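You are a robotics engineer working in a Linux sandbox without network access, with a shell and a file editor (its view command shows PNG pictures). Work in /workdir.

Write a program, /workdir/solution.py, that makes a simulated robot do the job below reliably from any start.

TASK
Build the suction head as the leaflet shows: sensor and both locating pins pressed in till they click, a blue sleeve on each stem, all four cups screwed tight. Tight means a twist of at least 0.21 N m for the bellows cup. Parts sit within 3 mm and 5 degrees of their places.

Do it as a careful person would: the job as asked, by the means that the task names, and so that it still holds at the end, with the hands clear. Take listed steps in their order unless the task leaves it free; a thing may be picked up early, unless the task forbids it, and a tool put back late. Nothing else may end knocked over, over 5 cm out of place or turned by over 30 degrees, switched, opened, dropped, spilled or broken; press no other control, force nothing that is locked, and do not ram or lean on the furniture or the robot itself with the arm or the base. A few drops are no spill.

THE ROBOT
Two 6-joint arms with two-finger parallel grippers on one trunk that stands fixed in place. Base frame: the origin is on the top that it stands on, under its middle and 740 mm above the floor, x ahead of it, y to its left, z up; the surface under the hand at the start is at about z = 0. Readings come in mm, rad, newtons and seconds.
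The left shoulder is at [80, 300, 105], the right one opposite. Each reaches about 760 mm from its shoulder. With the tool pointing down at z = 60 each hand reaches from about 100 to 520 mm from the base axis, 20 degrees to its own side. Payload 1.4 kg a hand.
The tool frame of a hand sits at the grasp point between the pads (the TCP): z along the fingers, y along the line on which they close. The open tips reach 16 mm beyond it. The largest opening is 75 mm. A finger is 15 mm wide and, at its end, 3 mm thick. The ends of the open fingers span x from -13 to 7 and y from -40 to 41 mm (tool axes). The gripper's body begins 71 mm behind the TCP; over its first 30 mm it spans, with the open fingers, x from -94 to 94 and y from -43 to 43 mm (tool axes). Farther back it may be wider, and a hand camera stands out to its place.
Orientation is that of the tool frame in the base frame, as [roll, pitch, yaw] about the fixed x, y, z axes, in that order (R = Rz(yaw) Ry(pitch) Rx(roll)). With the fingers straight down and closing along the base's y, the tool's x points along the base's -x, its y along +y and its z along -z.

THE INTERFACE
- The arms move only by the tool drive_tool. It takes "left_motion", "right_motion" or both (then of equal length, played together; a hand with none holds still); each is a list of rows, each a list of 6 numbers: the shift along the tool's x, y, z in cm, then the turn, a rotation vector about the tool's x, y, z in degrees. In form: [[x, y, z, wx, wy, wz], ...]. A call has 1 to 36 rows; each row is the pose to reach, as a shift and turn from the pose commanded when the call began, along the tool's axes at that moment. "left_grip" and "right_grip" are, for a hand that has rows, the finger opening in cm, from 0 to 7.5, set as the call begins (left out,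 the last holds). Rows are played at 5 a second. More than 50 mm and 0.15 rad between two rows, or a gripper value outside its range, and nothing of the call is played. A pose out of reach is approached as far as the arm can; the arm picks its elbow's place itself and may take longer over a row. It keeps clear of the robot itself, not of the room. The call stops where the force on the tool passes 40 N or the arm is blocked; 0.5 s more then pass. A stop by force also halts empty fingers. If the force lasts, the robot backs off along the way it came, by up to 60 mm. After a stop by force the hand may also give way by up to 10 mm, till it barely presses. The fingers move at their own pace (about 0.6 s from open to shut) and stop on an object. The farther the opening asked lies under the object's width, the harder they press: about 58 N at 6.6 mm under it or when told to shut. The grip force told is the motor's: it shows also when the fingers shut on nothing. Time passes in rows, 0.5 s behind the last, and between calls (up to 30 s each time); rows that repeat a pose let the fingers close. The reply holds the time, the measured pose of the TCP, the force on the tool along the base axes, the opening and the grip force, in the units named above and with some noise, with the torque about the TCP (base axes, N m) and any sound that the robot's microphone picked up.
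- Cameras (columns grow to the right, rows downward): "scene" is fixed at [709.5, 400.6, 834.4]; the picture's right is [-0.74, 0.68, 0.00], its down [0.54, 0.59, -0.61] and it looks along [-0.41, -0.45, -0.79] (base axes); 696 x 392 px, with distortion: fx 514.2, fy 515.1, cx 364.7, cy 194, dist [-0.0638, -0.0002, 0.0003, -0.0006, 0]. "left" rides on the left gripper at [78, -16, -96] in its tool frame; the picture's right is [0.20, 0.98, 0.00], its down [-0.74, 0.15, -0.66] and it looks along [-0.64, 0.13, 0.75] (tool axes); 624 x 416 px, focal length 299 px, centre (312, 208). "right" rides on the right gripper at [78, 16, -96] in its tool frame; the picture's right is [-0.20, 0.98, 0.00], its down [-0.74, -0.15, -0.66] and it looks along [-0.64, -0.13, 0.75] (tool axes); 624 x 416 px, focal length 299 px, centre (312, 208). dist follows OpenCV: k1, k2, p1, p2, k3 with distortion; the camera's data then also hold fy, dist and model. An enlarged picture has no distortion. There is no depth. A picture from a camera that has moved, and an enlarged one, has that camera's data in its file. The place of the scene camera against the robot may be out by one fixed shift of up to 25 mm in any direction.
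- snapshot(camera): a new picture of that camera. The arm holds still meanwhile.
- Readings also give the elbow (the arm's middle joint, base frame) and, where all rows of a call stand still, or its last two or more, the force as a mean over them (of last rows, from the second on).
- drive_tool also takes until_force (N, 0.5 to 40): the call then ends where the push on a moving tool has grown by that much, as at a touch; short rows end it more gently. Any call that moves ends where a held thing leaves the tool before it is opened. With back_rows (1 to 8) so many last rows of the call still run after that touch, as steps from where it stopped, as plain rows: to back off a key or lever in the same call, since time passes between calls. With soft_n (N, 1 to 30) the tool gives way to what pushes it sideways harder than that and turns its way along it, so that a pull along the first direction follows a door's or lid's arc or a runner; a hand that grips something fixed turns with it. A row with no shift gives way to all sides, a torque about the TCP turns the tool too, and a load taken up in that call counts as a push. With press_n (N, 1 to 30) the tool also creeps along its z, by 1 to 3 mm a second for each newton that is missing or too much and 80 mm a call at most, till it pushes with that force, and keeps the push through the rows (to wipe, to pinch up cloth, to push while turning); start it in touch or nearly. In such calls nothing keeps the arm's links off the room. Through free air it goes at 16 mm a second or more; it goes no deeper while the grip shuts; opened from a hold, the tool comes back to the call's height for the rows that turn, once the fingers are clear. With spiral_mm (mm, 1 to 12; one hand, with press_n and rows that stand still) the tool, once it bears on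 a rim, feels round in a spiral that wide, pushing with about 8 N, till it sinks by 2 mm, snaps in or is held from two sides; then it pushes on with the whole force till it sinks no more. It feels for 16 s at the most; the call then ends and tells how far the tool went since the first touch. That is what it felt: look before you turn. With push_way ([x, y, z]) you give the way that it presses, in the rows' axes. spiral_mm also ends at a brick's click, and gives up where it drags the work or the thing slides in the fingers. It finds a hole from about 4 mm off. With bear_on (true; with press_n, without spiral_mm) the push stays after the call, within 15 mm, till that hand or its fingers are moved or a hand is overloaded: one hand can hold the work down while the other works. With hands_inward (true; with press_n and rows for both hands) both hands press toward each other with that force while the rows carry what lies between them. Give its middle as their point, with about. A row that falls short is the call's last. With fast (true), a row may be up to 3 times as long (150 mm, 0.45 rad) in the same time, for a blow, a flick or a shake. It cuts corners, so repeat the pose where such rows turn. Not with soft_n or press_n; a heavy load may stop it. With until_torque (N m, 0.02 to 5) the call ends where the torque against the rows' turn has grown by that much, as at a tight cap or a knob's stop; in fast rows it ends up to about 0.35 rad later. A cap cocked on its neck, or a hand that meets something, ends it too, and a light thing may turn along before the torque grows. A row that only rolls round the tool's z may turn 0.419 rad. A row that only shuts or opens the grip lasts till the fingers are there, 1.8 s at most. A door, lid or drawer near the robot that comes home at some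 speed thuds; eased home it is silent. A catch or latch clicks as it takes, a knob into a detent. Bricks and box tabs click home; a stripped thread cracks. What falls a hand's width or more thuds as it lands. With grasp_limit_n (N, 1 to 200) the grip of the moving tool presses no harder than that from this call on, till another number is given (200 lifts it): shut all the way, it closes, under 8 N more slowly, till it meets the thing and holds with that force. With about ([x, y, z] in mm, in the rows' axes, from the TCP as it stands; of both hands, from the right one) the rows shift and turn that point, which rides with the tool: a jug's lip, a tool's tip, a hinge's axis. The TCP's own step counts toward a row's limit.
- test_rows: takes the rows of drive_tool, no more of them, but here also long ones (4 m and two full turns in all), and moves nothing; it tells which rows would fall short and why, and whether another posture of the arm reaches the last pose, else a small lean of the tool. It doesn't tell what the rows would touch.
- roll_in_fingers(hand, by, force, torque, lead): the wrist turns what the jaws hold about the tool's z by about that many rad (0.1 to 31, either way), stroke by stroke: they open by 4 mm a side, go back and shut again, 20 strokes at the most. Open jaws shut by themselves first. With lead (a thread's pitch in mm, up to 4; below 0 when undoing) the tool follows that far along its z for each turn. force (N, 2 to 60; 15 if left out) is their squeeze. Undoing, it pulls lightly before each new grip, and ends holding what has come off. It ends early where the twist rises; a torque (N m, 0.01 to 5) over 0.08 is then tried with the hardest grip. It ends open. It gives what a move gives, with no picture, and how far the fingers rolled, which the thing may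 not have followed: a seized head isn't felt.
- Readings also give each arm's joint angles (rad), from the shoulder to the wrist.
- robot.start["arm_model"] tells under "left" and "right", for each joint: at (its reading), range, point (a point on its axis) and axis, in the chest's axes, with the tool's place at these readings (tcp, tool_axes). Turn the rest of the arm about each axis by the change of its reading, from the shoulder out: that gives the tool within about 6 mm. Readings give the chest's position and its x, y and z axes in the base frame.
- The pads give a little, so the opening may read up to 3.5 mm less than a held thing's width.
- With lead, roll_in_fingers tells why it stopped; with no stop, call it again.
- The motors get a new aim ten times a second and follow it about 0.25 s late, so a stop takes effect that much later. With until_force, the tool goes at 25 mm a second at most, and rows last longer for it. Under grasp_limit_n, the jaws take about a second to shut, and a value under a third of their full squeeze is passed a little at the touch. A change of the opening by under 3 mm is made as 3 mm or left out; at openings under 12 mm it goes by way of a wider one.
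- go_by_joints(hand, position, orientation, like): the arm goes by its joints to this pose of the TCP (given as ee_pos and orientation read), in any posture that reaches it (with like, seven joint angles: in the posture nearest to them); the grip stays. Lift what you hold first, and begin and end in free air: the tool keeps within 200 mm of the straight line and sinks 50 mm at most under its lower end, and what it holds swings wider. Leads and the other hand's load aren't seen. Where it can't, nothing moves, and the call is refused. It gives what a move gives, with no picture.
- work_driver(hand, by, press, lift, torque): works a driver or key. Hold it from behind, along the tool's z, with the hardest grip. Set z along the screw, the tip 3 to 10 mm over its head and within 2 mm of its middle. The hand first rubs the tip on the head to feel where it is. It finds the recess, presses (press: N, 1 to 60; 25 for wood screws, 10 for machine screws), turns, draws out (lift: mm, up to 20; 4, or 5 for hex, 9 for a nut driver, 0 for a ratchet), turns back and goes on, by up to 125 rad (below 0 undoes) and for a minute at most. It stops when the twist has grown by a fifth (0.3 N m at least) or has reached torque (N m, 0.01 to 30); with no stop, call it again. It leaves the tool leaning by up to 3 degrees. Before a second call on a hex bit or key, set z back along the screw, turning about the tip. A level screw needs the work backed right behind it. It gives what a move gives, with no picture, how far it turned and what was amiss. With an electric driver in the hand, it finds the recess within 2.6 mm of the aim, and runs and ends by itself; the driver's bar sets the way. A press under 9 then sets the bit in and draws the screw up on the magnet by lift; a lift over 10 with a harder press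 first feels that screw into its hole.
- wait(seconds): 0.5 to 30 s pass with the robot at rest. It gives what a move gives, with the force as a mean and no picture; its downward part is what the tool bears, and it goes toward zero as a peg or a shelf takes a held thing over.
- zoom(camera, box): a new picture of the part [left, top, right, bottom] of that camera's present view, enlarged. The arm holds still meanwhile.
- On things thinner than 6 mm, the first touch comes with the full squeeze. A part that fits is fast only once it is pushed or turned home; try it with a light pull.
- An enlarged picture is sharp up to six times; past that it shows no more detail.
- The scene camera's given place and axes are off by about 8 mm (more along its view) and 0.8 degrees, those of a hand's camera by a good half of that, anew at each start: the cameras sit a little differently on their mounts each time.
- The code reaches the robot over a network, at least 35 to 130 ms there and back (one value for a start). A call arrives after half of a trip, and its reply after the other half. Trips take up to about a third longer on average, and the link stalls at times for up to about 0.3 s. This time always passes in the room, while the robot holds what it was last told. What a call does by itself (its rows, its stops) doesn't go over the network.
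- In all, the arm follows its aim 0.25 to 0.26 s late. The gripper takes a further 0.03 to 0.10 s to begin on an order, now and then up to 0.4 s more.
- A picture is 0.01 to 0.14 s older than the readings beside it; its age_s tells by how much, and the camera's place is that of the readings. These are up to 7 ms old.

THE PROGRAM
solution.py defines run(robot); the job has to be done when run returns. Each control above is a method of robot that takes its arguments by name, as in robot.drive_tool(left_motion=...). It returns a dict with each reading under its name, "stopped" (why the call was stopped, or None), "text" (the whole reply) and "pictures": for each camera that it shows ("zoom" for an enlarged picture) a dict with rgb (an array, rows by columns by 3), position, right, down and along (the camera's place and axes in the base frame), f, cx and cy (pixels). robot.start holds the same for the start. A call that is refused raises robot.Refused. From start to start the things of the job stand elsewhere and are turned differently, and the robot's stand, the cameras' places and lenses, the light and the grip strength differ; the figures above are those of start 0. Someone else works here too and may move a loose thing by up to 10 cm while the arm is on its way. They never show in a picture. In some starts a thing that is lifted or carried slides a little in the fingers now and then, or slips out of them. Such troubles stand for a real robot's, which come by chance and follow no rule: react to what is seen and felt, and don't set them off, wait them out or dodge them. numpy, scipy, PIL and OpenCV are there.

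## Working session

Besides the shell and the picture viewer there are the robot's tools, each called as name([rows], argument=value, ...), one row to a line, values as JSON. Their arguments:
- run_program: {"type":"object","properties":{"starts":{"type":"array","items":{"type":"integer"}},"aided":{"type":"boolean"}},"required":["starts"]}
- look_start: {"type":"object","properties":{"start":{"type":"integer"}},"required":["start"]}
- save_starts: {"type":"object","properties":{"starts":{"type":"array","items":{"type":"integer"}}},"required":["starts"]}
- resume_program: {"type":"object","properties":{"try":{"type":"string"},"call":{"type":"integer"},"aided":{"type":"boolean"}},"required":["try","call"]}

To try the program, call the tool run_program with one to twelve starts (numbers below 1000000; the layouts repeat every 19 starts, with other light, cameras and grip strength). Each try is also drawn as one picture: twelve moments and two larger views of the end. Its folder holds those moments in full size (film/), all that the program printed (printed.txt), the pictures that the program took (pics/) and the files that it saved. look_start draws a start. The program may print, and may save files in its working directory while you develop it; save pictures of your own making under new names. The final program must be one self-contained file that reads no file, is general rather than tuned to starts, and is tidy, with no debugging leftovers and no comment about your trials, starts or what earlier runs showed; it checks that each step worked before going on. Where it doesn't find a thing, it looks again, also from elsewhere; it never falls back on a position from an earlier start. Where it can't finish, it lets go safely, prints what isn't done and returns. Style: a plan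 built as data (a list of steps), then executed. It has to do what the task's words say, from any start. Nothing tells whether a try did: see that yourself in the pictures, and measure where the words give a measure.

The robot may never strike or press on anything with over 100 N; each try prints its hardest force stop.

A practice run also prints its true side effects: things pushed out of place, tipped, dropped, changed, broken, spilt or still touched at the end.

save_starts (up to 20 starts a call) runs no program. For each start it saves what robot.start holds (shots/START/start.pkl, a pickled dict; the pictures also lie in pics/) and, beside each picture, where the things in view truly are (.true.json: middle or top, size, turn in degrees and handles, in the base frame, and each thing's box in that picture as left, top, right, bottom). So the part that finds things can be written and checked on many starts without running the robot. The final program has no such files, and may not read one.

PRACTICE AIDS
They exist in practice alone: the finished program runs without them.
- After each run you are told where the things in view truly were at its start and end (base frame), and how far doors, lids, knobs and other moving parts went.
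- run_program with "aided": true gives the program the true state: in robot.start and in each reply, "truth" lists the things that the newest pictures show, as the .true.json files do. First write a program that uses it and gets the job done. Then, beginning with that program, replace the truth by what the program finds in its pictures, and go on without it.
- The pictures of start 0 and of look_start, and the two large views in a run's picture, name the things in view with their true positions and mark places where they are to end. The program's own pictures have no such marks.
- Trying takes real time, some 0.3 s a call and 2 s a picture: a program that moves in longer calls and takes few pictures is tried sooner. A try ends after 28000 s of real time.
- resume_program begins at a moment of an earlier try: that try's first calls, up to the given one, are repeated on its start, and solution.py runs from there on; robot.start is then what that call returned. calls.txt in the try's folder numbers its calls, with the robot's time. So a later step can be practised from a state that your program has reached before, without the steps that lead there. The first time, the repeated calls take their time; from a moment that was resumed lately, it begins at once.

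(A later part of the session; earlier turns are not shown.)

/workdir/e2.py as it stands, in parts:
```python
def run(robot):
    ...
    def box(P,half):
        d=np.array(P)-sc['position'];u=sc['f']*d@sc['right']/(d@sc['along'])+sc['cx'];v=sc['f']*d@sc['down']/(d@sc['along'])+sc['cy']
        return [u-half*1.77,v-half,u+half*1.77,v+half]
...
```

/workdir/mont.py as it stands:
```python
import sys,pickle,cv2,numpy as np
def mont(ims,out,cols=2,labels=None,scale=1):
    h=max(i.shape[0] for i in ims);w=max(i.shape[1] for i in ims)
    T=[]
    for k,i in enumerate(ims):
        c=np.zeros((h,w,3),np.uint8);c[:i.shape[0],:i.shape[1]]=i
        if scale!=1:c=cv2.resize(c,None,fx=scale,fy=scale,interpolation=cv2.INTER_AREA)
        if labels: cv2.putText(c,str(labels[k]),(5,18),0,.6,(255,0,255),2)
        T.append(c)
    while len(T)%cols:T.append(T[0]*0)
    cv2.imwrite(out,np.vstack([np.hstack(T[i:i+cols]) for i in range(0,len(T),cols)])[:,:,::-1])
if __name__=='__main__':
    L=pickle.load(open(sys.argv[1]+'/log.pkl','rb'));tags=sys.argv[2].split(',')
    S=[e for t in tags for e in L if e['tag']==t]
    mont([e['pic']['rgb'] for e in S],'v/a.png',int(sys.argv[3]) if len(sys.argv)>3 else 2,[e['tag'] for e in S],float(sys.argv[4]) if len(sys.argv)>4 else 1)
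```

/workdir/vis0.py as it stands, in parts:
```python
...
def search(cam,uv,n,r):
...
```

run_program(starts=[1], aided=true)

```text
start 1: the program ran to its end; ended at 305 s after 104 calls; force stops 0; side effects: none; picture: runs/006_start1/film.png
truly, at the start (base frame, mm): spacer sleeve middle [245.0, -185.0, 11.0], turned -81.0 degrees; spacer sleeve middle [172.0, -136.0, 11.0], turned -111.0 degrees; spacer sleeve middle [320.0, -530.0, 11.0], turned -102.0 degrees; spacer sleeve middle [255.0, -426.0, 11.0], turned -53.0 degrees; bellows cup middle [366.0, -139.0, 19.0], turned 153.0 degrees; bellows cup middle [379.0, 14.0, 19.0], turned 179.0 degrees; bellows cup middle [177.0, -436.0, 19.0], turned -159.0 degrees; bellows cup middle [211.0, -547.0, 19.0], turned 164.0 degrees; locating pin middle [418.0, -363.0, 37.0], turned 162.0 degrees; locating pin middle [384.0, -468.0, 37.0], turned 162.0 degrees; part sensor middle [401.0, -416.0, 36.0], turned 162.0 degrees; pin holder middle [401.0, -416.0, 10.0], turned -108.0 degrees
truly, at the end (base frame, mm): spacer sleeve middle [245.0, -185.0, 11.0], turned -81.0 degrees; spacer sleeve middle [172.0, -136.0, 11.0], turned -111.0 degrees; spacer sleeve middle [320.0, -530.0, 11.0], turned -102.0 degrees; spacer sleeve middle [233.0, -313.0, 11.0], turned -67.0 degrees; bellows cup middle [366.0, -139.0, 19.0], turned 153.0 degrees; bellows cup middle [379.0, 14.0, 19.0], turned 179.0 degrees; bellows cup middle [354.0, -358.0, 98.0], turned 95.0 degrees; locating pin middle [418.0, -364.0, 37.0], turned 162.0 degrees; locating pin middle [360.0, -289.0, 75.0], turned 162.0 degrees; part sensor middle [298.0, -359.0, 70.0], turned 5.0 degrees; pin holder middle [401.0,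 -416.0, 10.0], turned -108.0 degrees; leaflet middle [582.0, -183.0, 133.0], turned -94.0 degrees
 is now the measured one']
slv grip t 78.5 p [255.8, -425.6, 16.9] o [-178.08   -2.52 -178.53] F [-0.4, 0.0, 3.1] T [0.04, -0.02, -0.02] w 19.6 59.7  
lift t 80.2 p [250.9, -423.3, 39.6] o [-178.71   -3.84 -178.59] F [-0.9, 0.1, -0.9] T [-0.03, -0.02, -0.01] w 19.6 60.4  
    []
hover t 86.0 p [353.7, -357.3, 111.1] o [-178.36   -2.98 -178.36] F [0.1, 1.1, 0.2] T [-0.05, 0.03, 0.01] w 19.6 59.5  
touch t 87.6 p [351.2, -357.1, 105.9] o [-178.36   -2.98 -178.36] F [-1.8, 0.7, -1.0] T [0.0, 0.02, 0.01] w 19.6 59.8 stopped in row 5 (right hand): the force on the tool changed by as much as was asked; the commanded pose now lies on the row's line, as far along as the tool got 
    ["stopped in row 5 (right hand): the force on the tool changed by as much as was asked; the commanded pose now lies on the row's line, as far along as the tool got"]
spiral t 105.0 p [352.5, -359.1, 105.4] o [-179.39   -4.18 -178.71] F [0.1, 2.6, 11.1] T [0.0, -0.07, -0.01] w 19.6 60.7  
    ['the right tool went since the first touch: [0.7, -0.3, 0.1]']
cup grip t 117.7 p [174.9, -430.0, 17.1] o [-179.91   -2.81 -178.59] F [-0.4, 1.4, 7.6] T [0.13, -0.09, 0.0] w 28.6 59.8  
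lift t 119.4 p [174.7, -430.0, 34.8] o [-179.62   -2.69 -178.59] F [0.7, 0.4, -0.7] T [0.01, -0.05, 0.02] w 28.6 59.5  
    []
hover t 126.3 p [355.6, -357.8, 111.3] o [-178.19   -2.58 -178.3 ] F [-0.4, 0.2, 1.2] T [-0.03, 0.01, 0.01] w 28.6 60.0  
touch t 127.9 p [355.3, -357.8, 105.3] o [-178.3    -2.81 -178.36] F [-0.4, 0.2, -0.4] T [-0.02, -0.02, 0.0] w 28.6 60.2 stopped in row 4 (right hand): the force on the tool changed by as much as was asked; the commanded pose now lies on the row's line, as far along as the tool got 
    ["stopped in row 4 (right hand): the force on the tool changed by as much as was asked; the commanded pose now lies on the row's line, as far along as the tool got"]
spiral t 145.3 p [356.4, -359.8, 104.8] o [-179.68   -4.58 -178.71] F [0.5, 1.7, 10.7] T [0.02, 0.06, -0.04] w 28.6 59.9  
    ['the right tool went since the first touch: [0.6, -0.1, -0.2]']
roll t 214.8 p [354.6, -359.2, 79.9] o [-176.81    1.09   77.52] F [1.7, 0.2, 1.2] T [0.01, 0.02, 0.01] w 75.0 0.0  
    ['fingers rolled: 11.345', 'strokes: 5']
roll t 299.7 p [357.0, -354.4, 74.2] o [-178.13    0.    115.79] F [0.6, 1.3, 0.4] T [0.01, -0.04, -0.03] w 74.8 0.1 the twist at the wrist rose to the torque asked for 
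    ['fingers rolled: 8.901', 'strokes: 5', 'stopped: the twist at the wrist rose to the torque asked for']
```

```bash
cd /workdir; head -24 runs/006_start1/printed.txt | cut -c1-260; python3 mont.py runs/006_start1 sen1,sen3,sen5,pin3,pin5,pin7,slv3,slv5,slv9,cup3,cup5,cup8 3 0.8
```

```text
start t 0.0 p [159.4, -541.9, 123.3] o [-179.28   -0.29  179.74] F [1.0, 0.3, -0.3] T [0.0, -0.03, 0.01] w 75.0 0.0  
sen grip t 12.4 p [401.3, -415.2, 48.0] o [-178.42   -2.81 -178.71] F [-0.5, 0.3, 2.1] T [-0.02, -0.01, -0.01] w 22.4 60.1  
lift t 14.1 p [399.1, -414.8, 66.1] o [-178.71   -3.78 -178.59] F [-0.4, 0.5, -1.7] T [-0.01, 0.0, -0.04] w 22.4 59.9  
    []
hover t 19.9 p [316.1, -289.1, 107.5] o [-178.19   -2.98 -178.42] F [0.4, 0.2, 0.3] T [-0.04, 0.01, -0.01] w 22.4 60.4  
touch t 21.8 p [314.8, -289.1, 97.7] o [-178.08   -2.98 -178.42] F [-0.4, 0.1, -1.1] T [-0.01, -0.02, -0.01] w 22.4 59.9 stopped in row 6 (right hand): the force on the tool changed by as much as was asked; the commanded pose now lies on the row's line, as far
    ["stopped in row 6 (right hand): the force on the tool changed by as much as was asked; the commanded pose now lies on the row's line, as far along as the tool got"]
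spiral t 39.0 p [316.7, -291.2, 97.1] o [-180.02   -4.81 -178.53] F [1.2, 1.4, 9.9] T [0.1, -0.02, -0.01] w 22.4 60.5  
    ['the right tool went since the first touch: [1.4, -1.2, -0.1]']
pin grip t 51.7 p [383.6, -465.6, 42.7] o [-178.48   -2.69 -178.3 ] F [-0.3, 1.1, 1.2] T [0.02, -0.03, -0.01] w 16.8 59.4  
lift t 53.3 p [379.2, -464.2, 62.0] o [-179.28   -4.18 -178.42] F [-0.6, -0.3, -1.8] T [-0.02, 0.01, 0.0] w 16.8 60.3  
    []
hover t 59.6 p [360.1, -290.3, 106.1] o [-177.96   -2.69 -178.48] F [0.3, 0.5, -0.6] T [0.02, 0.01, 0.05] w 16.8 59.5  
touch t 62.0 p [359.1, -291.1, 86.3] o [-177.9    -1.78 -178.59] F [0.6, -0.5, -0.4] T [0.01, -0.03, 0.03] w 16.8 60.1 stopped in row 8 (right hand): the force on the tool changed by as much as was asked; the commanded pose now lies on the row's line, as far a
    ["stopped in row 8 (right hand): the force on the tool changed by as much as was asked; the commanded pose now lies on the row's line, as far along as the tool got"]
spiral t 65.8 p [358.4, -291.2, 79.9] o [-177.9    -0.4  -178.59] F [1.0, 0.7, -0.1] T [0.03, 0.04, 0.01] w 16.8 59.3 stopped in row 9 (right hand): it sank and bears again, or is held from two sides; the commanded pose is now the measured one 
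    ['the right tool went since the first touch: [-0.7, 0.0, -5.8]', 'heard: snap', 'stopped in row 9 (right hand): it sank and bears again, or is held from two sides; the commanded pose is now the measured one']
slv grip t 78.5 p [255.8, -425.6, 16.9] o [-178.08   -2.52 -178.53] F [-0.4, 0.0, 3.1] T [0.04, -0.02, -0.02] w 19.6 59.7  
lift t 80.2 p [250.9, -423.3, 39.6] o [-178.71   -3.84 -178.59] F [-0.9, 0.1, -0.9] T [-0.03, -0.02, -0.01] w 19.6 60.4  
    []
hover t 86.0 p [353.7, -357.3, 111.1] o [-178.36   -2.98 -178.36] F [0.1, 1.1, 0.2] T [-0.05, 0.03, 0.01] w 19.6 59.5  
touch t 87.6 p [351.2, -357.1, 105.9] o [-178.36   -2.98 -178.36] F [-1.8, 0.7, -1.0] T [0.0, 0.02, 0.01] w 19.6 59.8 stopped in row 5 (right hand): the force on the tool changed by as much as was asked; the commanded pose now lies on the row's line, as far al
    ["stopped in row 5 (right hand): the force on the tool changed by as much as was asked; the commanded pose now lies on the row's line, as far along as the tool got"]
spiral t 105.0 p [352.5, -359.1, 105.4] o [-179.39   -4.18 -178.71] F [0.1, 2.6, 11.1] T [0.0, -0.07, -0.01] w 19.6 60.7  
```

View /workdir/v/a.png

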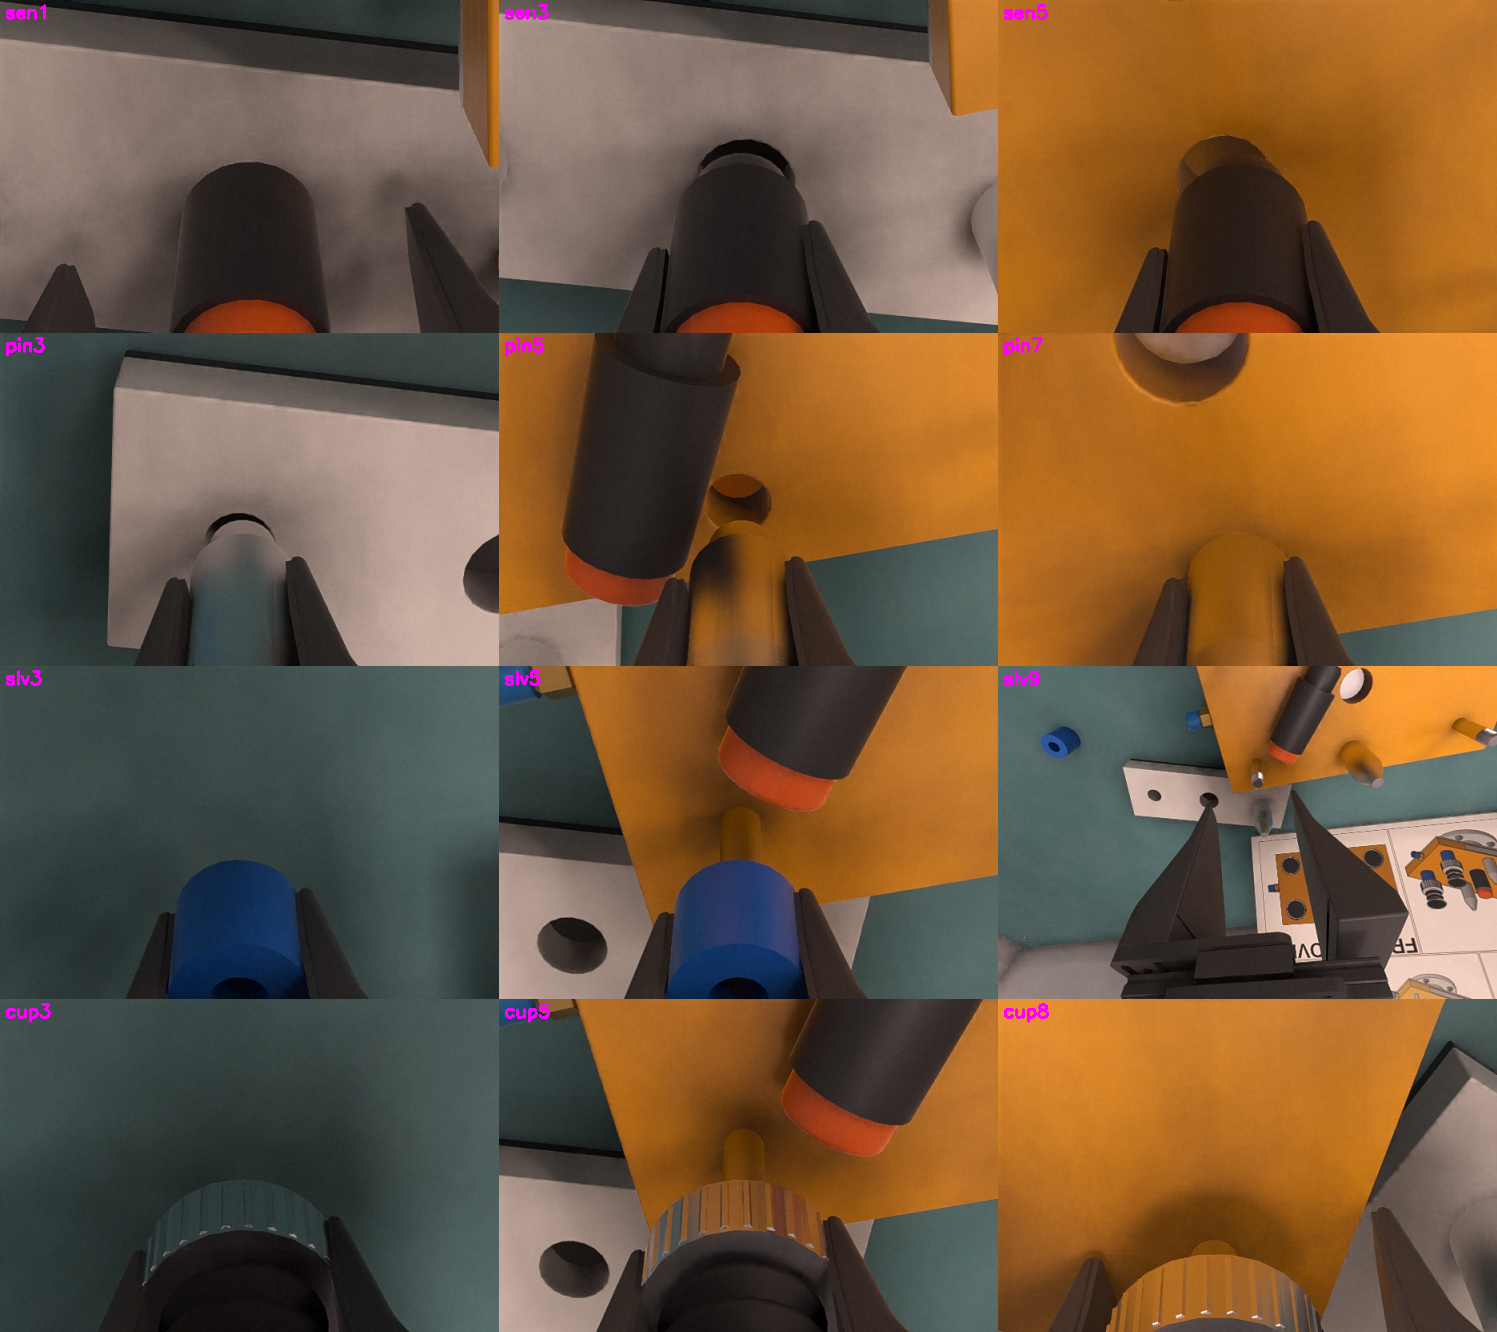

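```bash
cd /workdir
python3 - <<'E'
import pickle,cv2,numpy as np
from mont import mont
G=lambda a,g=.5:(255*(a/255.)**g).astype(np.uint8)
L={e['tag']:e['pic']['rgb'] for e in pickle.load(open('runs/004_start1/log.pkl','rb'))}
M={e['tag']:e['pic']['rgb'] for e in pickle.load(open('runs/006_start1/log.pkl','rb'))}
z=lambda a,x,y,w,s:cv2.resize(a[y:y+w,x:x+w],None,fx=s,fy=s,interpolation=cv2.INTER_CUBIC)
pz=cv2.imread('runs/002_start7/z_parts.png')[:,:,::-1];l3=cv2.imread('runs/002_start7/z_l3.png')[:,:,::-1]
mont([G(z(L['z13'],200,90,250,1.6)),G(z(L['m11'],0,50,133,3)),G(z(l3,0,120,100,4)),G(z(M['cup4'],250,110,200,2)),G(z(M['pin4'],240,110,160,2.5),.7),G(z(M['sen4'],240,110,160,2.5),.7),G(z(M['slv4'],240,80,160,2.5),.7),G(z(M['cup9'],200,30,200,2),.7)],'v/a.png',4)
E
```

```text
(no output)
```

View /workdir/v/a.png

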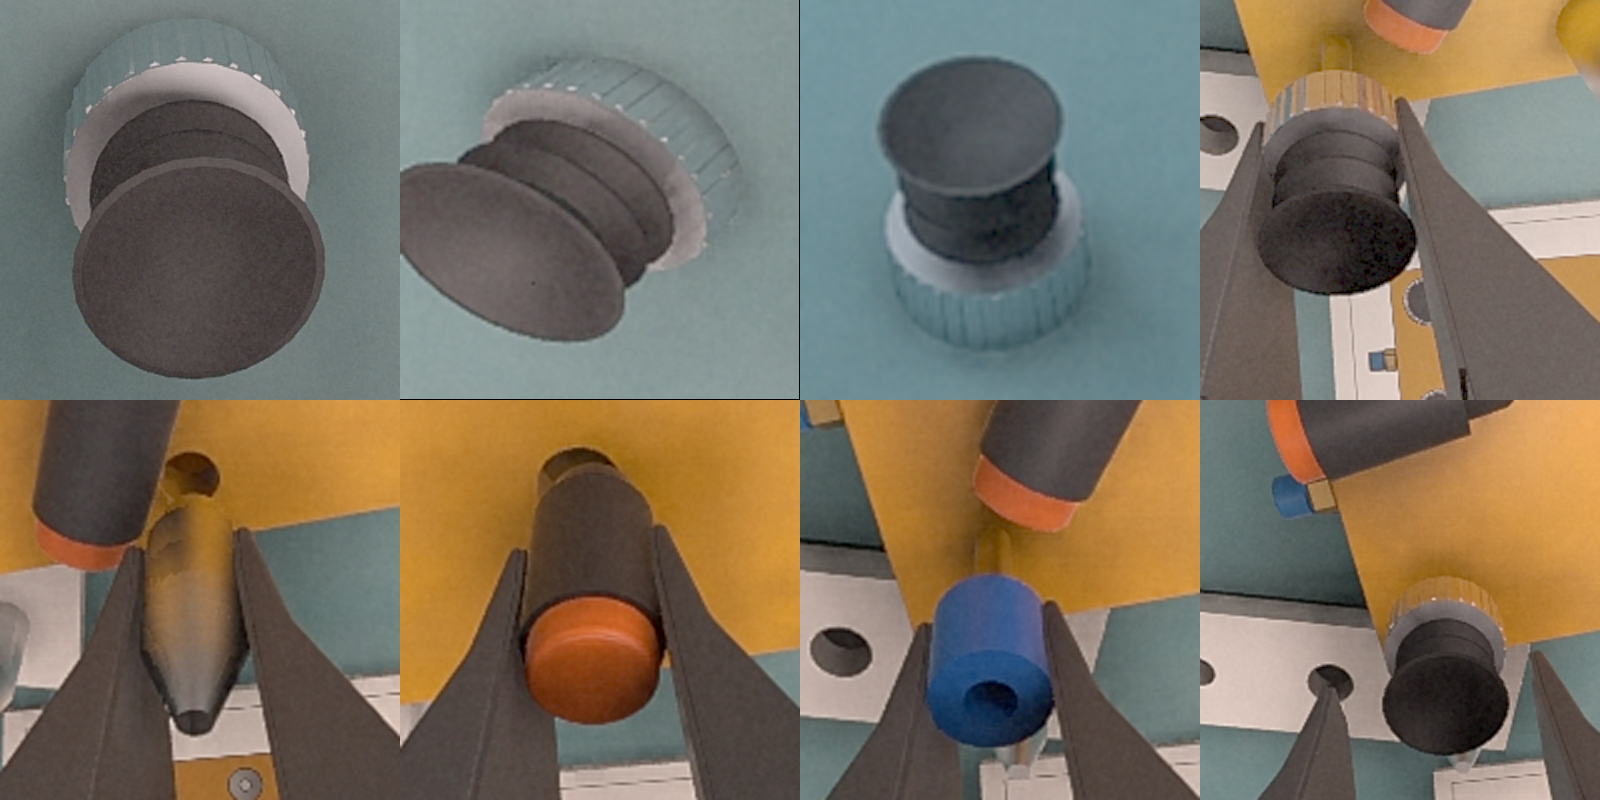

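```bash
cd /workdir; mkdir -p src; cat > src/a_base.py <<'E'
"""Builds the suction head: sensor, two locating pins, four sleeves, four cups.

Lengths are in mm and angles in rad. A pose is a 4 x 4 matrix. Every part is found with the
scene camera, measured with the hand camera before the grip and again in the fingers, and
lined up with the plate as the same camera sees it.
"""
import itertools
from dataclasses import dataclass, field

import cv2
import numpy as np
from scipy.spatial.transform import Rotation

UP = np.array([0.0, 0.0, 1.0])
DEG = np.pi / 180


class Setback(Exception):
    """An attempt that did not work; it may be made again."""


# ---------------------------------------------------------------- poses

def turn(axis, angle):
    """Rotation matrix about the x, y or z axis."""
    c, s = np.cos(angle), np.sin(angle)
    return np.array({"x": [[1, 0, 0], [0, c, -s], [0, s, c]],
                     "y": [[c, 0, s], [0, 1, 0], [-s, 0, c]],
                     "z": [[c, -s, 0], [s, c, 0], [0, 0, 1]]}[axis])


def pose(position=(0, 0, 0), axes=None):
    matrix = np.eye(4)
    matrix[:3, 3] = position
    if axes is not None:
        matrix[:3, :3] = axes
    return matrix


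def small_pose(six):
    """Pose from a shift and a rotation vector."""
    return pose(six[:3], cv2.Rodrigues(np.array(six[3:], float))[0])


def six_of(matrix):
    return np.r_[matrix[:3, 3], Rotation.from_matrix(matrix[:3, :3]).as_rotvec()]


def inverse(matrix):
    return pose(-matrix[:3, :3].T @ matrix[:3, 3], matrix[:3, :3].T)


def apply(matrix, points):
    return np.asarray(points, float) @ matrix[:3, :3].T + matrix[:3, 3]


def shifted(matrix, offset):
    return pose(matrix[:3, 3] + offset, matrix[:3, :3])


def flat_pose(x, y, yaw=0.0, z=0.0):
    return pose((x, y, z), turn("z", yaw))


def bearing(vector):
    return np.arctan2(vector[1], vector[0])


def norm(vector):
    return np.linalg.norm(vector, axis=-1)


def unit(vector):
    return vector / np.maximum(norm(vector), 1e-9)[..., None]


def wrapped(angle):
    return (angle + np.pi) % (2 * np.pi) - np.pi


def jacobian(function, x, step=1e-4):
    value = function(x)
    return value, np.stack([(function(x + step * e) - value) / step for e in np.eye(len(x))], -1)
E
cat > src/b_shapes.py <<'E'


# ---------------------------------------------------------------- shapes

def ring(radius, height, spacing, centre=(0, 0)):
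    """Points and tangents of a level circle."""
    count = max(12, int(2 * np.pi * radius / spacing))
    angle = np.arange(count) * 2 * np.pi / count
    c, s = np.cos(angle), np.sin(angle)
    return (np.c_[centre[0] + radius * c, centre[1] + radius * s, np.full(count, height)],
            np.c_[-s, c, np.zeros(count)])


def line(start, end, spacing):
    """Points and tangents of a straight edge."""
    start, end = np.asarray(start, float), np.asarray(end, float)
    count = max(2, int(norm(end - start) / spacing))
    share = (np.arange(count)[:, None] + 0.5) / count
    return start + share * (end - start), np.tile(unit(end - start), (count, 1))


def joined(edges):
    return np.vstack([e[0] for e in edges]), np.vstack([e[1] for e in edges])


class Turned:
    """A turned part: its outline is (radius, height) pairs from the foot upward."""

    def __init__(self, outline, rings, flanks):
        self.outline = np.array(outline, float)
        self.rings, self.flanks = rings, flanks
        self.radius, self.height = self.outline.max(0)

    def edges(self, eye, spacing=1.5):
        """The rims and flanks that show from the eye, in the part's own frame."""
        found = [ring(r, h, spacing) for r, h in self.rings]
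        for index in self.flanks:
            (r0, h0), (r1, h1) = self.outline[index:index + 2]
            cosine = (r0 + (r1 - r0) / (h1 - h0) * (eye[2] - h0)) / max(norm(eye[:2]), 1e-6)
            for side in (-1, 1) if abs(cosine) < 1 else ():
                out = turn("z", bearing(eye) + side * np.arccos(cosine))[:, 0]
                found.append(line(out * r0 + UP * h0, out * r1 + UP * h1, spacing))
        points, tangents = joined(found)
        shown = ~self.hides(points, eye, -0.12)
        return points[shown], tangents[shown]

    def hides(self, points, eye, margin):
        """Which points the part, grown by the margin, covers as seen from the eye."""
        rays = unit(eye - points)
        middle = np.sum((UP * self.height / 2 - points) * rays, 1)
        span = np.hypot(self.radius, self.height / 2) + margin
        hidden = norm(points + middle[:, None] * rays - UP * self.height / 2) < span
        along = np.maximum(middle[hidden, None] + np.linspace(-span, span, 64), 0.6)
        walk = points[hidden, None] + along[..., None] * rays[hidden, None]
        level = walk[..., 2]
        wall = np.interp(level, self.outline[:, 1], self.outline[:, 0]) + margin
        inside = (norm(walk[..., :2]) < wall) & (level > -margin) & (level < self.height + margin)
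        hidden[hidden] = inside.any(1)
        return hidden

    def hull(self, low=0.0, high=99.0):
        """Points on the surface between two heights."""
        return np.vstack([ring(r, h, 3)[0] for r, h in self.outline if low <= h <= high])


class Slab:
    """A flat block with holes; its frame lies in the middle of its top."""

    def __init__(self, half_length, half_width, thickness, holes):
        self.half = np.array([half_length, half_width])
        self.thickness, self.holes = thickness, holes
        self.corners = np.array([(1, 1, 0), (-1, 1, 0), (-1, -1, 0), (1, -1, 0)]) * [*self.half, 0]

    def edges(self, eye, spacing=3.0):
        found = [ring(radius, 0, spacing / 2, centre) for centre, radius in self.holes]
        for start, end in zip(self.corners, np.roll(self.corners, -1, 0)):
            outside = (eye - start) @ unit(np.cross(end - start, UP))
            face = outside * self.thickness / eye[2]
            if face > 0:
                found.append(line(start - UP * self.thickness, end - UP * self.thickness, spacing))
            if face <= 0 or face > 2.5:
                found.append(line(start, end, spacing))
        return joined(found)

    def hides(self, points, eye, margin):
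        rays = eye - points
        low, high = np.r_[-self.half, -self.thickness] - margin, np.r_[self.half, 0] + margin
        with np.errstate(divide="ignore", invalid="ignore"):
            a, b = (low - points) / rays, (high - points) / rays
        return np.maximum(np.minimum(a, b).max(1), 0) < np.maximum(a, b).min(1)

    def hull(self):
        return np.vstack([self.corners, self.corners - UP * self.thickness])


class Group:
    """Shapes at fixed poses in one frame; they hide each other, as do the screens."""

    def __init__(self, members, screens=()):
        self.members, self.screens = list(members), list(screens)

    def edges(self, eye):
        found = []
        for index, (shape, place) in enumerate(self.members):
            points, tangents = shape.edges(apply(inverse(place), eye))
            points, tangents = apply(place, points), tangents @ place[:3, :3].T
            others = [m for k, m in enumerate(self.members) if k != index and isinstance(m[0], Turned)]
            for other, at in others + self.screens:
                back = inverse(at)
                shown = ~other.hides(apply(back, points), apply(back, eye), 0.8)
                points, tangents = points[shown], tangents[shown]
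            found.append((points, tangents))
        return joined(found)
E
cat > src/d_vision.py <<'E'


# ---------------------------------------------------------------- pictures

class View:
    """One picture with its camera's data. Points are given in the camera's frame."""

    def __init__(self, picture):
        self.rgb = np.ascontiguousarray(picture["rgb"][..., :3])
        self.f, self.centre = picture["f"], np.array([picture["cx"], picture["cy"]]) - 0.5
        if picture.get("dist") is not None:
            lens = np.array([[self.f, 0, self.centre[0]],
                             [0, picture.get("fy", self.f), self.centre[1]], [0, 0, 1]])
            ideal = np.array([[self.f, 0, self.centre[0]], [0, self.f, self.centre[1]], [0, 0, 1]])
            self.rgb = cv2.undistort(self.rgb, lens, np.array(picture["dist"], float), None, ideal)
        u, _, v = np.linalg.svd(np.array([picture["right"], picture["down"], picture["along"]]).T)
        self.told = pose(picture["position"], u @ v)
        self.size = np.array(self.rgb.shape[1::-1])
        self.smooth = cv2.GaussianBlur(self.rgb.astype(np.float32), (0, 0), 0.9)
        self.blocked = np.zeros(self.rgb.shape[:2], np.uint8)

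    def pixels(self, points):
        return points[..., :2] / np.maximum(points[..., 2:], 1.0) * self.f + self.centre

    def rays(self, pixels):
        flat = (np.atleast_2d(pixels) - self.centre) / self.f
        return np.c_[flat, np.ones(len(flat))]

    def sample(self, image, pixels):
        grid = np.ascontiguousarray(pixels, np.float32).reshape(len(pixels), -1, 2)
        found = cv2.remap(image, grid, None, cv2.INTER_LINEAR, borderMode=cv2.BORDER_REPLICATE)
        return found.reshape(pixels.shape[:-1] + image.shape[2:])

    def is_open(self, pixels):
        """Which pixels lie in the picture and not on the robot."""
        inside = ((pixels > 3) & (pixels < self.size - 4)).all(-1)
        cell = np.clip(pixels, 0, self.size - 1).astype(int)
        return inside & (self.blocked[cell[..., 1], cell[..., 0]] == 0)

    def paint(self, points, image, value=1, grow=0):
        """Fills the hull of the points into the image."""
        corners = cv2.convexHull(np.clip(self.pixels(points) * 16, -2e5, 2e5).astype(np.int32))
        cv2.fillConvexPoly(image, corners, value, shift=4)
        if grow:
            cv2.polylines(image, [corners], True, value, int(2 * grow), shift=4)
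        return image

    def outline(self, place, points, tangents):
        """Pixels and normals of a shape's edges, and which of them can be seen."""
        seen = apply(place, points)
        pixels = self.pixels(seen)
        along = unit(self.pixels(apply(place, points + 0.1 * tangents)) - pixels)
        return pixels, np.c_[-along[:, 1], along[:, 0]], self.is_open(pixels) & (seen[:, 2] > 15)

    def nearest_edges(self, pixels, normals, reach):
        """Offsets along the normals to the colour edges within reach, and their strengths."""
        steps = np.arange(-reach - 1, reach + 1.01, 0.5)
        across = pixels[:, None] + steps[:, None] * normals[:, None]
        sideways = np.c_[normals[:, 1], -normals[:, 0]][:, None]
        colour = sum(self.sample(self.smooth, across + k * sideways) for k in (-1.2, 0, 1.2)) / 3
        slope, steps = norm(colour[:, 2:] - colour[:, :-2]), steps[1:-1]
        peak = np.zeros(slope.shape, bool)
        peak[:, 1:-1] = (slope[:, 1:-1] >= slope[:, 2:]) & (slope[:, 1:-1] > slope[:, :-2])
        merit = peak * np.sqrt(slope) * np.exp(-0.5 * (steps / (0.7 * reach)) ** 2)
        best, row = np.clip(merit.argmax(1), 1, len(steps) - 2), np.arange(len(pixels))
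        before, top, after = slope[row, best - 1], slope[row, best], slope[row, best + 1]
        fine = np.clip(0.25 * (before - after) / np.minimum(before - 2 * top + after, -1e-6), -0.5, 0.5)
        return steps[best] + fine, top * peak[row, best]


@dataclass
class Fit:
    x: np.ndarray
    place: np.ndarray
    share: float
    count: int
    information: np.ndarray


def fit_edges(views, shape, place_of, x, prior, spread, reaches=(5, 3, 2, 1.5), shows=None):
    """Moves a shape until its edges lie on those of the pictures, all taken from one place.

    place_of(x) is the shape's pose in the camera's frame; x is expected at prior +- spread.
    """
    x, stiffness = np.array(x, float), np.diag(1 / np.square(spread))
    for reach in reaches:
        place = place_of(x)
        points, tangents = shape.edges(inverse(place)[:3, 3])
        if shows is not None:
            shown = shows(apply(place, points))
            points, tangents = points[shown], tangents[shown]
        rows, gaps, strengths = [np.zeros((0, len(x)))], [[]], [[]]
        for view in views:
            pixels, normals, shown = view.outline(place, points, tangents)
            if shown.any():
                gap, strength = view.nearest_edges(pixels[shown], normals[shown], reach)
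                slope = jacobian(lambda y: view.pixels(apply(place_of(y), points[shown])), x)[1]
                rows.append(np.einsum("ni,nik->nk", normals[shown], slope))
                gaps.append(gap)
                strengths.append(strength)
        rows, gaps, strengths = np.vstack(rows), np.concatenate(gaps), np.concatenate(strengths)
        trust = strengths ** 2 / (strengths ** 2 + 3.0 ** 2)
        step = np.zeros(len(x))
        for scale in (1.0, 0.6, 0.4, 0.3, 0.3):
            weight = trust / (1 + ((gaps - rows @ step) / (scale * reach)) ** 2) ** 2 / 0.6 ** 2
            information = rows.T @ (weight[:, None] * rows)
            step = np.linalg.solve(information + stiffness, rows.T @ (weight * gaps) + stiffness @ (prior - x))
        x += step
    met = (np.abs(gaps - rows @ step) < 0.8) & (strengths > 1.5)
    return Fit(x, place_of(x), met.sum() / max(len(met), 1), int(met.sum()), information)
E
cat > dev.py <<'E'
import glob,pickle,json,sys
for f in sorted(glob.glob('/workdir/src/*.py')): exec(compile(open(f).read(),f,'exec'),globals())
from mont import mont
np.set_printoptions(precision=2, suppress=True, linewidth=200)
def load(run): return {e['tag']:e for e in pickle.load(open(f'/workdir/runs/{run}/log.pkl','rb'))}
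def overlay(view,items,sc=2,gamma=.7,crop=None):
    im=cv2.resize((255*(view.rgb/255.)**gamma).astype(np.uint8),None,fx=sc,fy=sc,interpolation=cv2.INTER_CUBIC);allp=[]
    for shape,place in items:
        P,T=shape.edges(inverse(place)[:3,3]);px,n,ok=view.outline(place,P,T);allp.append(px[ok])
        for u,k in zip((px+.5)*sc-.5,ok):
            if abs(u).max()<5000: cv2.circle(im,(int(u[0]*16),int(u[1]*16)),10,(0,255,0) if k else (255,0,0),-1,cv2.LINE_AA,4)
    if crop:
        a=np.vstack(allp);c=((a.min(0)+a.max(0))/2*sc).astype(int) if len(a) else np.array([0,0]);im=cv2.getRectSubPix(im,(crop,crop),(float(c[0]),float(c[1])))
    return im
E
cat > f1.py <<'E'
# finger vertices from two openings
from dev import *
L=load('005_start9');e=L['f75'];v=View(e['pic'])
tool=pose(e['read']['right_ee_pos'],Rotation.from_euler('xyz',e['read']['right_orientation']).as_matrix())
M=inverse(tool)@v.told;print(M)
d=pickle.load(open('shots/0/start.pkl','rb'))
for h in('left','right'):print(six_of(inverse(pose(d[h+'_ee_pos'],Rotation.from_euler('xyz',d[h+'_orientation']).as_matrix()))@View(d['pictures'][h]).told))
def tri(a,b,dy):
    ra=M[:3,:3]@v.rays(np.array(a,float))[0];rb=M[:3,:3]@v.rays(np.array(b,float))[0]
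    t=np.linalg.lstsq(np.c_[ra,-rb],[0,dy,0],rcond=None)[0];return M[:3,3]+t[0]*ra
for n,a,b,dy in[('Atip',(227,178),(284,168),-27),('Aback',(237,195),(294,186),-27),('Akink',(207,220),(273,206),-27),('Aout',(122,302),(196,302),-27),('Btip',(401,147),(338,158),27),('Bkink',(437,185),(358,197),27),('Bout',(568,276),(448,289),27),('Bout2',(587,305),(458,317),27),('Bin',(494,313),(373,325),27)]: print(n,tri(a,b,dy))
E
python3 f1.py
```

```text
[[ -0.2   -0.74  -0.64  78.72]
 [  0.98  -0.15  -0.13  16.98]
 [ -0.    -0.66   0.75 -96.79]
 [  0.     0.     0.     1.  ]]
[ 76.67 -17.3  -96.21  -0.6   -0.49   1.3 ]
[ 78.16  15.27 -96.7   -0.51  -0.63   1.69]
Atip [  8.42 -37.13  15.33]
Aback [  1.29 -34.14  10.85]
Akink [  8.5  -39.14 -12.25]
Aout [  4.07 -63.14 -42.27]
Btip [ 8.19 41.2  15.83]
Bkink [  9.84  46.54 -14.67]
Bout [  9.57  63.99 -54.57]
Bout2 [  8.54  64.03 -61.5 ]
Bin [  9.66  44.51 -61.76]
```

```bash
cd /workdir; cat > f2.py <<'E'
from dev import *
def tp(r,h): return pose(r[h+'_ee_pos'],Rotation.from_euler('xyz',r[h+'_orientation']).as_matrix())
for run in('004_start1','006_start1','005_start9'):
    A=np.array([six_of(inverse(tp(e['read'],'right'))@View(e['pic']).told) for e in load(run).values() if e['cam']=='right']);A[:,3:]/=DEG
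    print(run,A.mean(0),A.std(0))
for h in('left','right'):
    A=[]
    for s in range(19):
        d=pickle.load(open(f'shots/{s}/start.pkl','rb'));A.append(six_of(inverse(tp(d,h))@View(d['pictures'][h]).told))
    A=np.array(A);A[:,3:]/=DEG;print(h,A.mean(0),A.std(0))
L=load('004_start1');a=View(L['m0']['pic']);b=View(L['z0']['pic'])
k=a.f/b.f;H=np.array([[k,0,a.centre[0]-k*b.centre[0]],[0,k,a.centre[1]-k*b.centre[1]]])
w=cv2.warpAffine(a.smooth,H,tuple(b.size),flags=cv2.INTER_CUBIC|cv2.WARP_INVERSE_MAP)
W=np.eye(2,3,dtype=np.float32);print(cv2.findTransformECC(w.mean(2),cv2.GaussianBlur(b.smooth,(0,0),2).mean(2),W,cv2.MOTION_AFFINE)[1].round(4).tolist(),b.f,b.centre)
E
python3 f2.py
```

```text
004_start1 [ 78.68  15.49 -96.61 -29.55 -36.24  96.79] [0.49 0.41 0.17 0.03 0.06 0.03]
006_start1 [ 78.75  15.37 -96.55 -29.55 -36.24  96.81] [0.23 0.17 0.15 0.04 0.05 0.04]
005_start9 [ 78.59  17.14 -96.73 -29.5  -36.34  96.88] [0.08 0.1  0.06 0.02 0.03 0.02]
left [ 77.49 -16.57 -96.02 -34.34 -27.94  74.72] [1.44 1.27 0.43 0.08 0.07 0.06]
right [ 78.17  15.77 -96.67 -29.5  -36.23  96.84] [0.67 0.87 0.1  0.08 0.05 0.06]
[[0.9988999962806702, -0.0012000000569969416, 0.6485999822616577], [-0.00019999999494757503, 0.9994999766349792, 0.0027000000700354576]] 777.5 [290.7 436.3]
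```

```bash
cd /workdir; cat > f2.py <<'E'
from dev import *
def tp(r,h): return pose(r[h+'_ee_pos'],Rotation.from_euler('xyz',r[h+'_orientation']).as_matrix())
for e in list(load('004_start1').values()):
    if e['cam']=='right' and e['tag'][0]=='m':
        T=tp(e['read'],'right');print(e['tag'],View(e['pic']).told[:3,3]-apply(T,[78,16,-96]),end='; ')
print()
for s in range(0,19,2):
    d=pickle.load(open(f'shots/{s}/start.pkl','rb'))
    print(s,*[View(d['pictures'][h]).told[:3,3]-apply(tp(d,h),[78,sy,-96]) for h,sy in(('left',-16),('right',16))])
E
python3 f2.py
```

```text
m0 [-0.57 -0.57  0.27]; m1 [-0.79 -0.93  0.76]; m2 [-1.17 -1.04  0.59]; m3 [-0.84 -0.87  0.63]; m4 [-0.42 -0.52  0.52]; m5 [-0.23 -0.75  0.43]; m6 [-0.59 -0.35  0.73]; m7 [-1.18 -0.58  0.64]; m8 [-0.96 -0.63  0.57]; m9 [-0.79 -0.63  0.52]; m10 [-0.58 -0.4   0.81]; m11 [-0.91 -0.62  0.83]; m12 [-1.34 -0.99  0.71]; m13 [-0.6  -0.68  0.62]; 
0 [ 1.33 -1.3   0.2 ] [-0.13 -0.73  0.7 ]
2 [ 1.59  0.87 -0.12] [ 0.88 -0.24  0.84]
4 [ 0.22 -2.31  0.29] [-0.84 -0.89  0.55]
6 [-1.48 -2.21 -0.16] [-1.52  0.09  0.74]
8 [-2.2   0.33  0.52] [-0.45  1.4   0.79]
10 [ 1.63  0.1  -0.21] [ 0.41 -0.77  0.65]
12 [-1.96  0.5   0.16] [-0.66  0.91  0.7 ]
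14 [ 2.15 -1.81  0.16] [-0.21 -1.22  0.43]
16 [ 1.59 -0.68  0.03] [ 0.23 -0.97  0.64]
18 [-0.87  1.19  0.35] [0.23 1.36 0.7 ]
```

```bash
cd /workdir; cat > f3.py <<'E'
from dev import *
from scipy.optimize import least_squares
def tp(r,h): return pose(r[h+'_ee_pos'],Rotation.from_euler('xyz',r[h+'_orientation']).as_matrix())
class Fing:
    def __init__(s,d,w): s.d=d;s.w=w
    def edges(s,eye):
        tb,tc,zc,td,xe,xf,zf,xg,zb=s.d;out=[]
        for sg in(-1,1):
            V=lambda x,t,z:np.array([x,sg*(s.w/2+t),z])
            a,b,c,d,e,f,g=V(7,0,16),V(7,tb,zb),V(7,tc,zc),V(7,td,-40),V(xe,0,16),V(xf,0,zf),V(xg,0,-35)
            for p,q,n in((b,c,20),(c,d,20),(a,e,8),(e,f,14),(f,g,14),(a,b,3)):
                sh=(np.arange(n)[:,None]+.5)/n;out.append((p+sh*(q-p),np.tile(unit(q-p),(n,1))))
        return joined(out)
data=[]
for s in range(19):
    d=pickle.load(open(f'shots/{s}/start.pkl','rb'))
    for h in('left','right'):
        v=View(d['pictures'][h]);data.append(([v],inverse(tp(d,h))@v.told,d[h+'_width'],f'{s}{h[0]}'))
for run,tags in(('005_start9',('f75','fz75')),('004_start1',('m13','z13')),('004_start1',('m9','z9'))):
    L=load(run);vs=[View(L[t]['pic']) for t in tags];data.append((vs,inverse(tp(L[tags[0]]['read'],'right'))@vs[0].told,75,run))
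D=np.array([2.5,5.3,-13,18,-5,-14,-5,-45,16.]);sp=np.array([3,3,3,.006,.006,.006])
X=[np.zeros(6) for _ in data]
for it in range(5):
    F=[]
    for i,(vs,M,w,n) in enumerate(data):
        po=lambda x,M=M:inverse(M@small_pose(x))
        if it==0:
            best=None
            for dx,dy in itertools.product((-5,0,5),(-5,0,5)):
                f=fit_edges(vs[:1],Fing(D,w),po,[dx,dy,0,0,0,0],np.zeros(6),sp,(12,8,5,3,2))
                if best is None or f.count>best.count:best=f
            X[i]=best.x
        f=fit_edges(vs,Fing(D,w),po,X[i],np.zeros(6),sp,(6,4,3,2));X[i]=f.x;F.append(f)
    obs=[]
    for i,(vs,M,w,n) in enumerate(data):
        for v in vs:
            P,T=Fing(D,w).edges(0);px,nn,ok=v.outline(F[i].place,P,T);g,st=v.nearest_edges(px,nn,6 if it<2 else 3);obs.append((i,v,px+g[:,None]*nn,nn,ok&(st>4)))
    def res(z):
        Y=z[9:].reshape(-1,6);P=Fing(z[:9],75).edges(0)[0]
        return np.r_[np.concatenate([(((v.pixels(apply(inverse(data[i][1]@small_pose(Y[i])),P))-t)*nn).sum(1))[ok] for i,v,t,nn,ok in obs]),(Y/sp).ravel()]
    s=least_squares(res,np.r_[D,np.ravel(X)],loss='cauchy',f_scale=1.,x_scale=np.r_[np.ones(9),np.tile(sp,len(X))],max_nfev=8);D=s.x[:9];X=list(s.x[9:].reshape(-1,6))
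    print(D,np.median([f.share for f in F]),np.min([f.share for f in F]))
A=np.array(X);A[:,3:]/=DEG;print(A.mean(0),A.std(0));print(A[-3:]);print(np.round([f.share for f in F],2))
mont([overlay(data[k][0][-1],[(Fing(D,75),F[k].place)],1) for k in(0,5,38,39)],'v/a.png',2)
E
time python3 f3.py
```

```text
[  2.06   6.65 -11.35  18.53  -4.42 -18.71   0.6  -42.84  12.98] 0.4050632911392405 0.3291139240506329
[  2.43   6.86 -12.32  18.16  -4.93 -17.     2.41 -43.26  13.46] 0.9177215189873418 0.3254901960784314
[  2.47   6.96 -12.18  18.36  -4.86 -17.02   2.38 -43.21  13.8 ] 0.9240506329113924 0.3661417322834646
[  2.48   6.98 -12.15  18.4   -4.84 -16.83   2.59 -43.22  13.88] 0.9240506329113924 0.36470588235294116
[  2.49   7.   -12.12  18.44  -4.81 -16.78   2.63 -43.21  13.95] 0.9240506329113924 0.3843137254901961
[ 0.59 -0.94 -0.    0.44 -0.05 -0.02] [2.62 3.18 5.85 0.52 0.43 0.28]
[[ -2.14   1.71   3.31   3.08   0.04   0.36]
 [ -0.65   1.95  -1.9    0.3   -0.41  -0.09]
 [  6.93   2.27 -16.55  -0.5   -1.64   0.51]]
[0.93 0.84 0.51 0.93 0.93 0.91 0.94 0.92 0.95 0.92 0.92 0.94 0.93 0.9  0.94 0.93 0.92 0.93 0.92 0.92 0.89 0.93 0.94 0.93 0.94 0.92 0.91 0.94 0.91 0.86 0.94 0.92 0.91 0.93 0.91 0.92 0.92 0.92 0.38
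 0.91 0.6 ]
real	0m56.322s
user	0m51.103s
sys	0m0.855s
```

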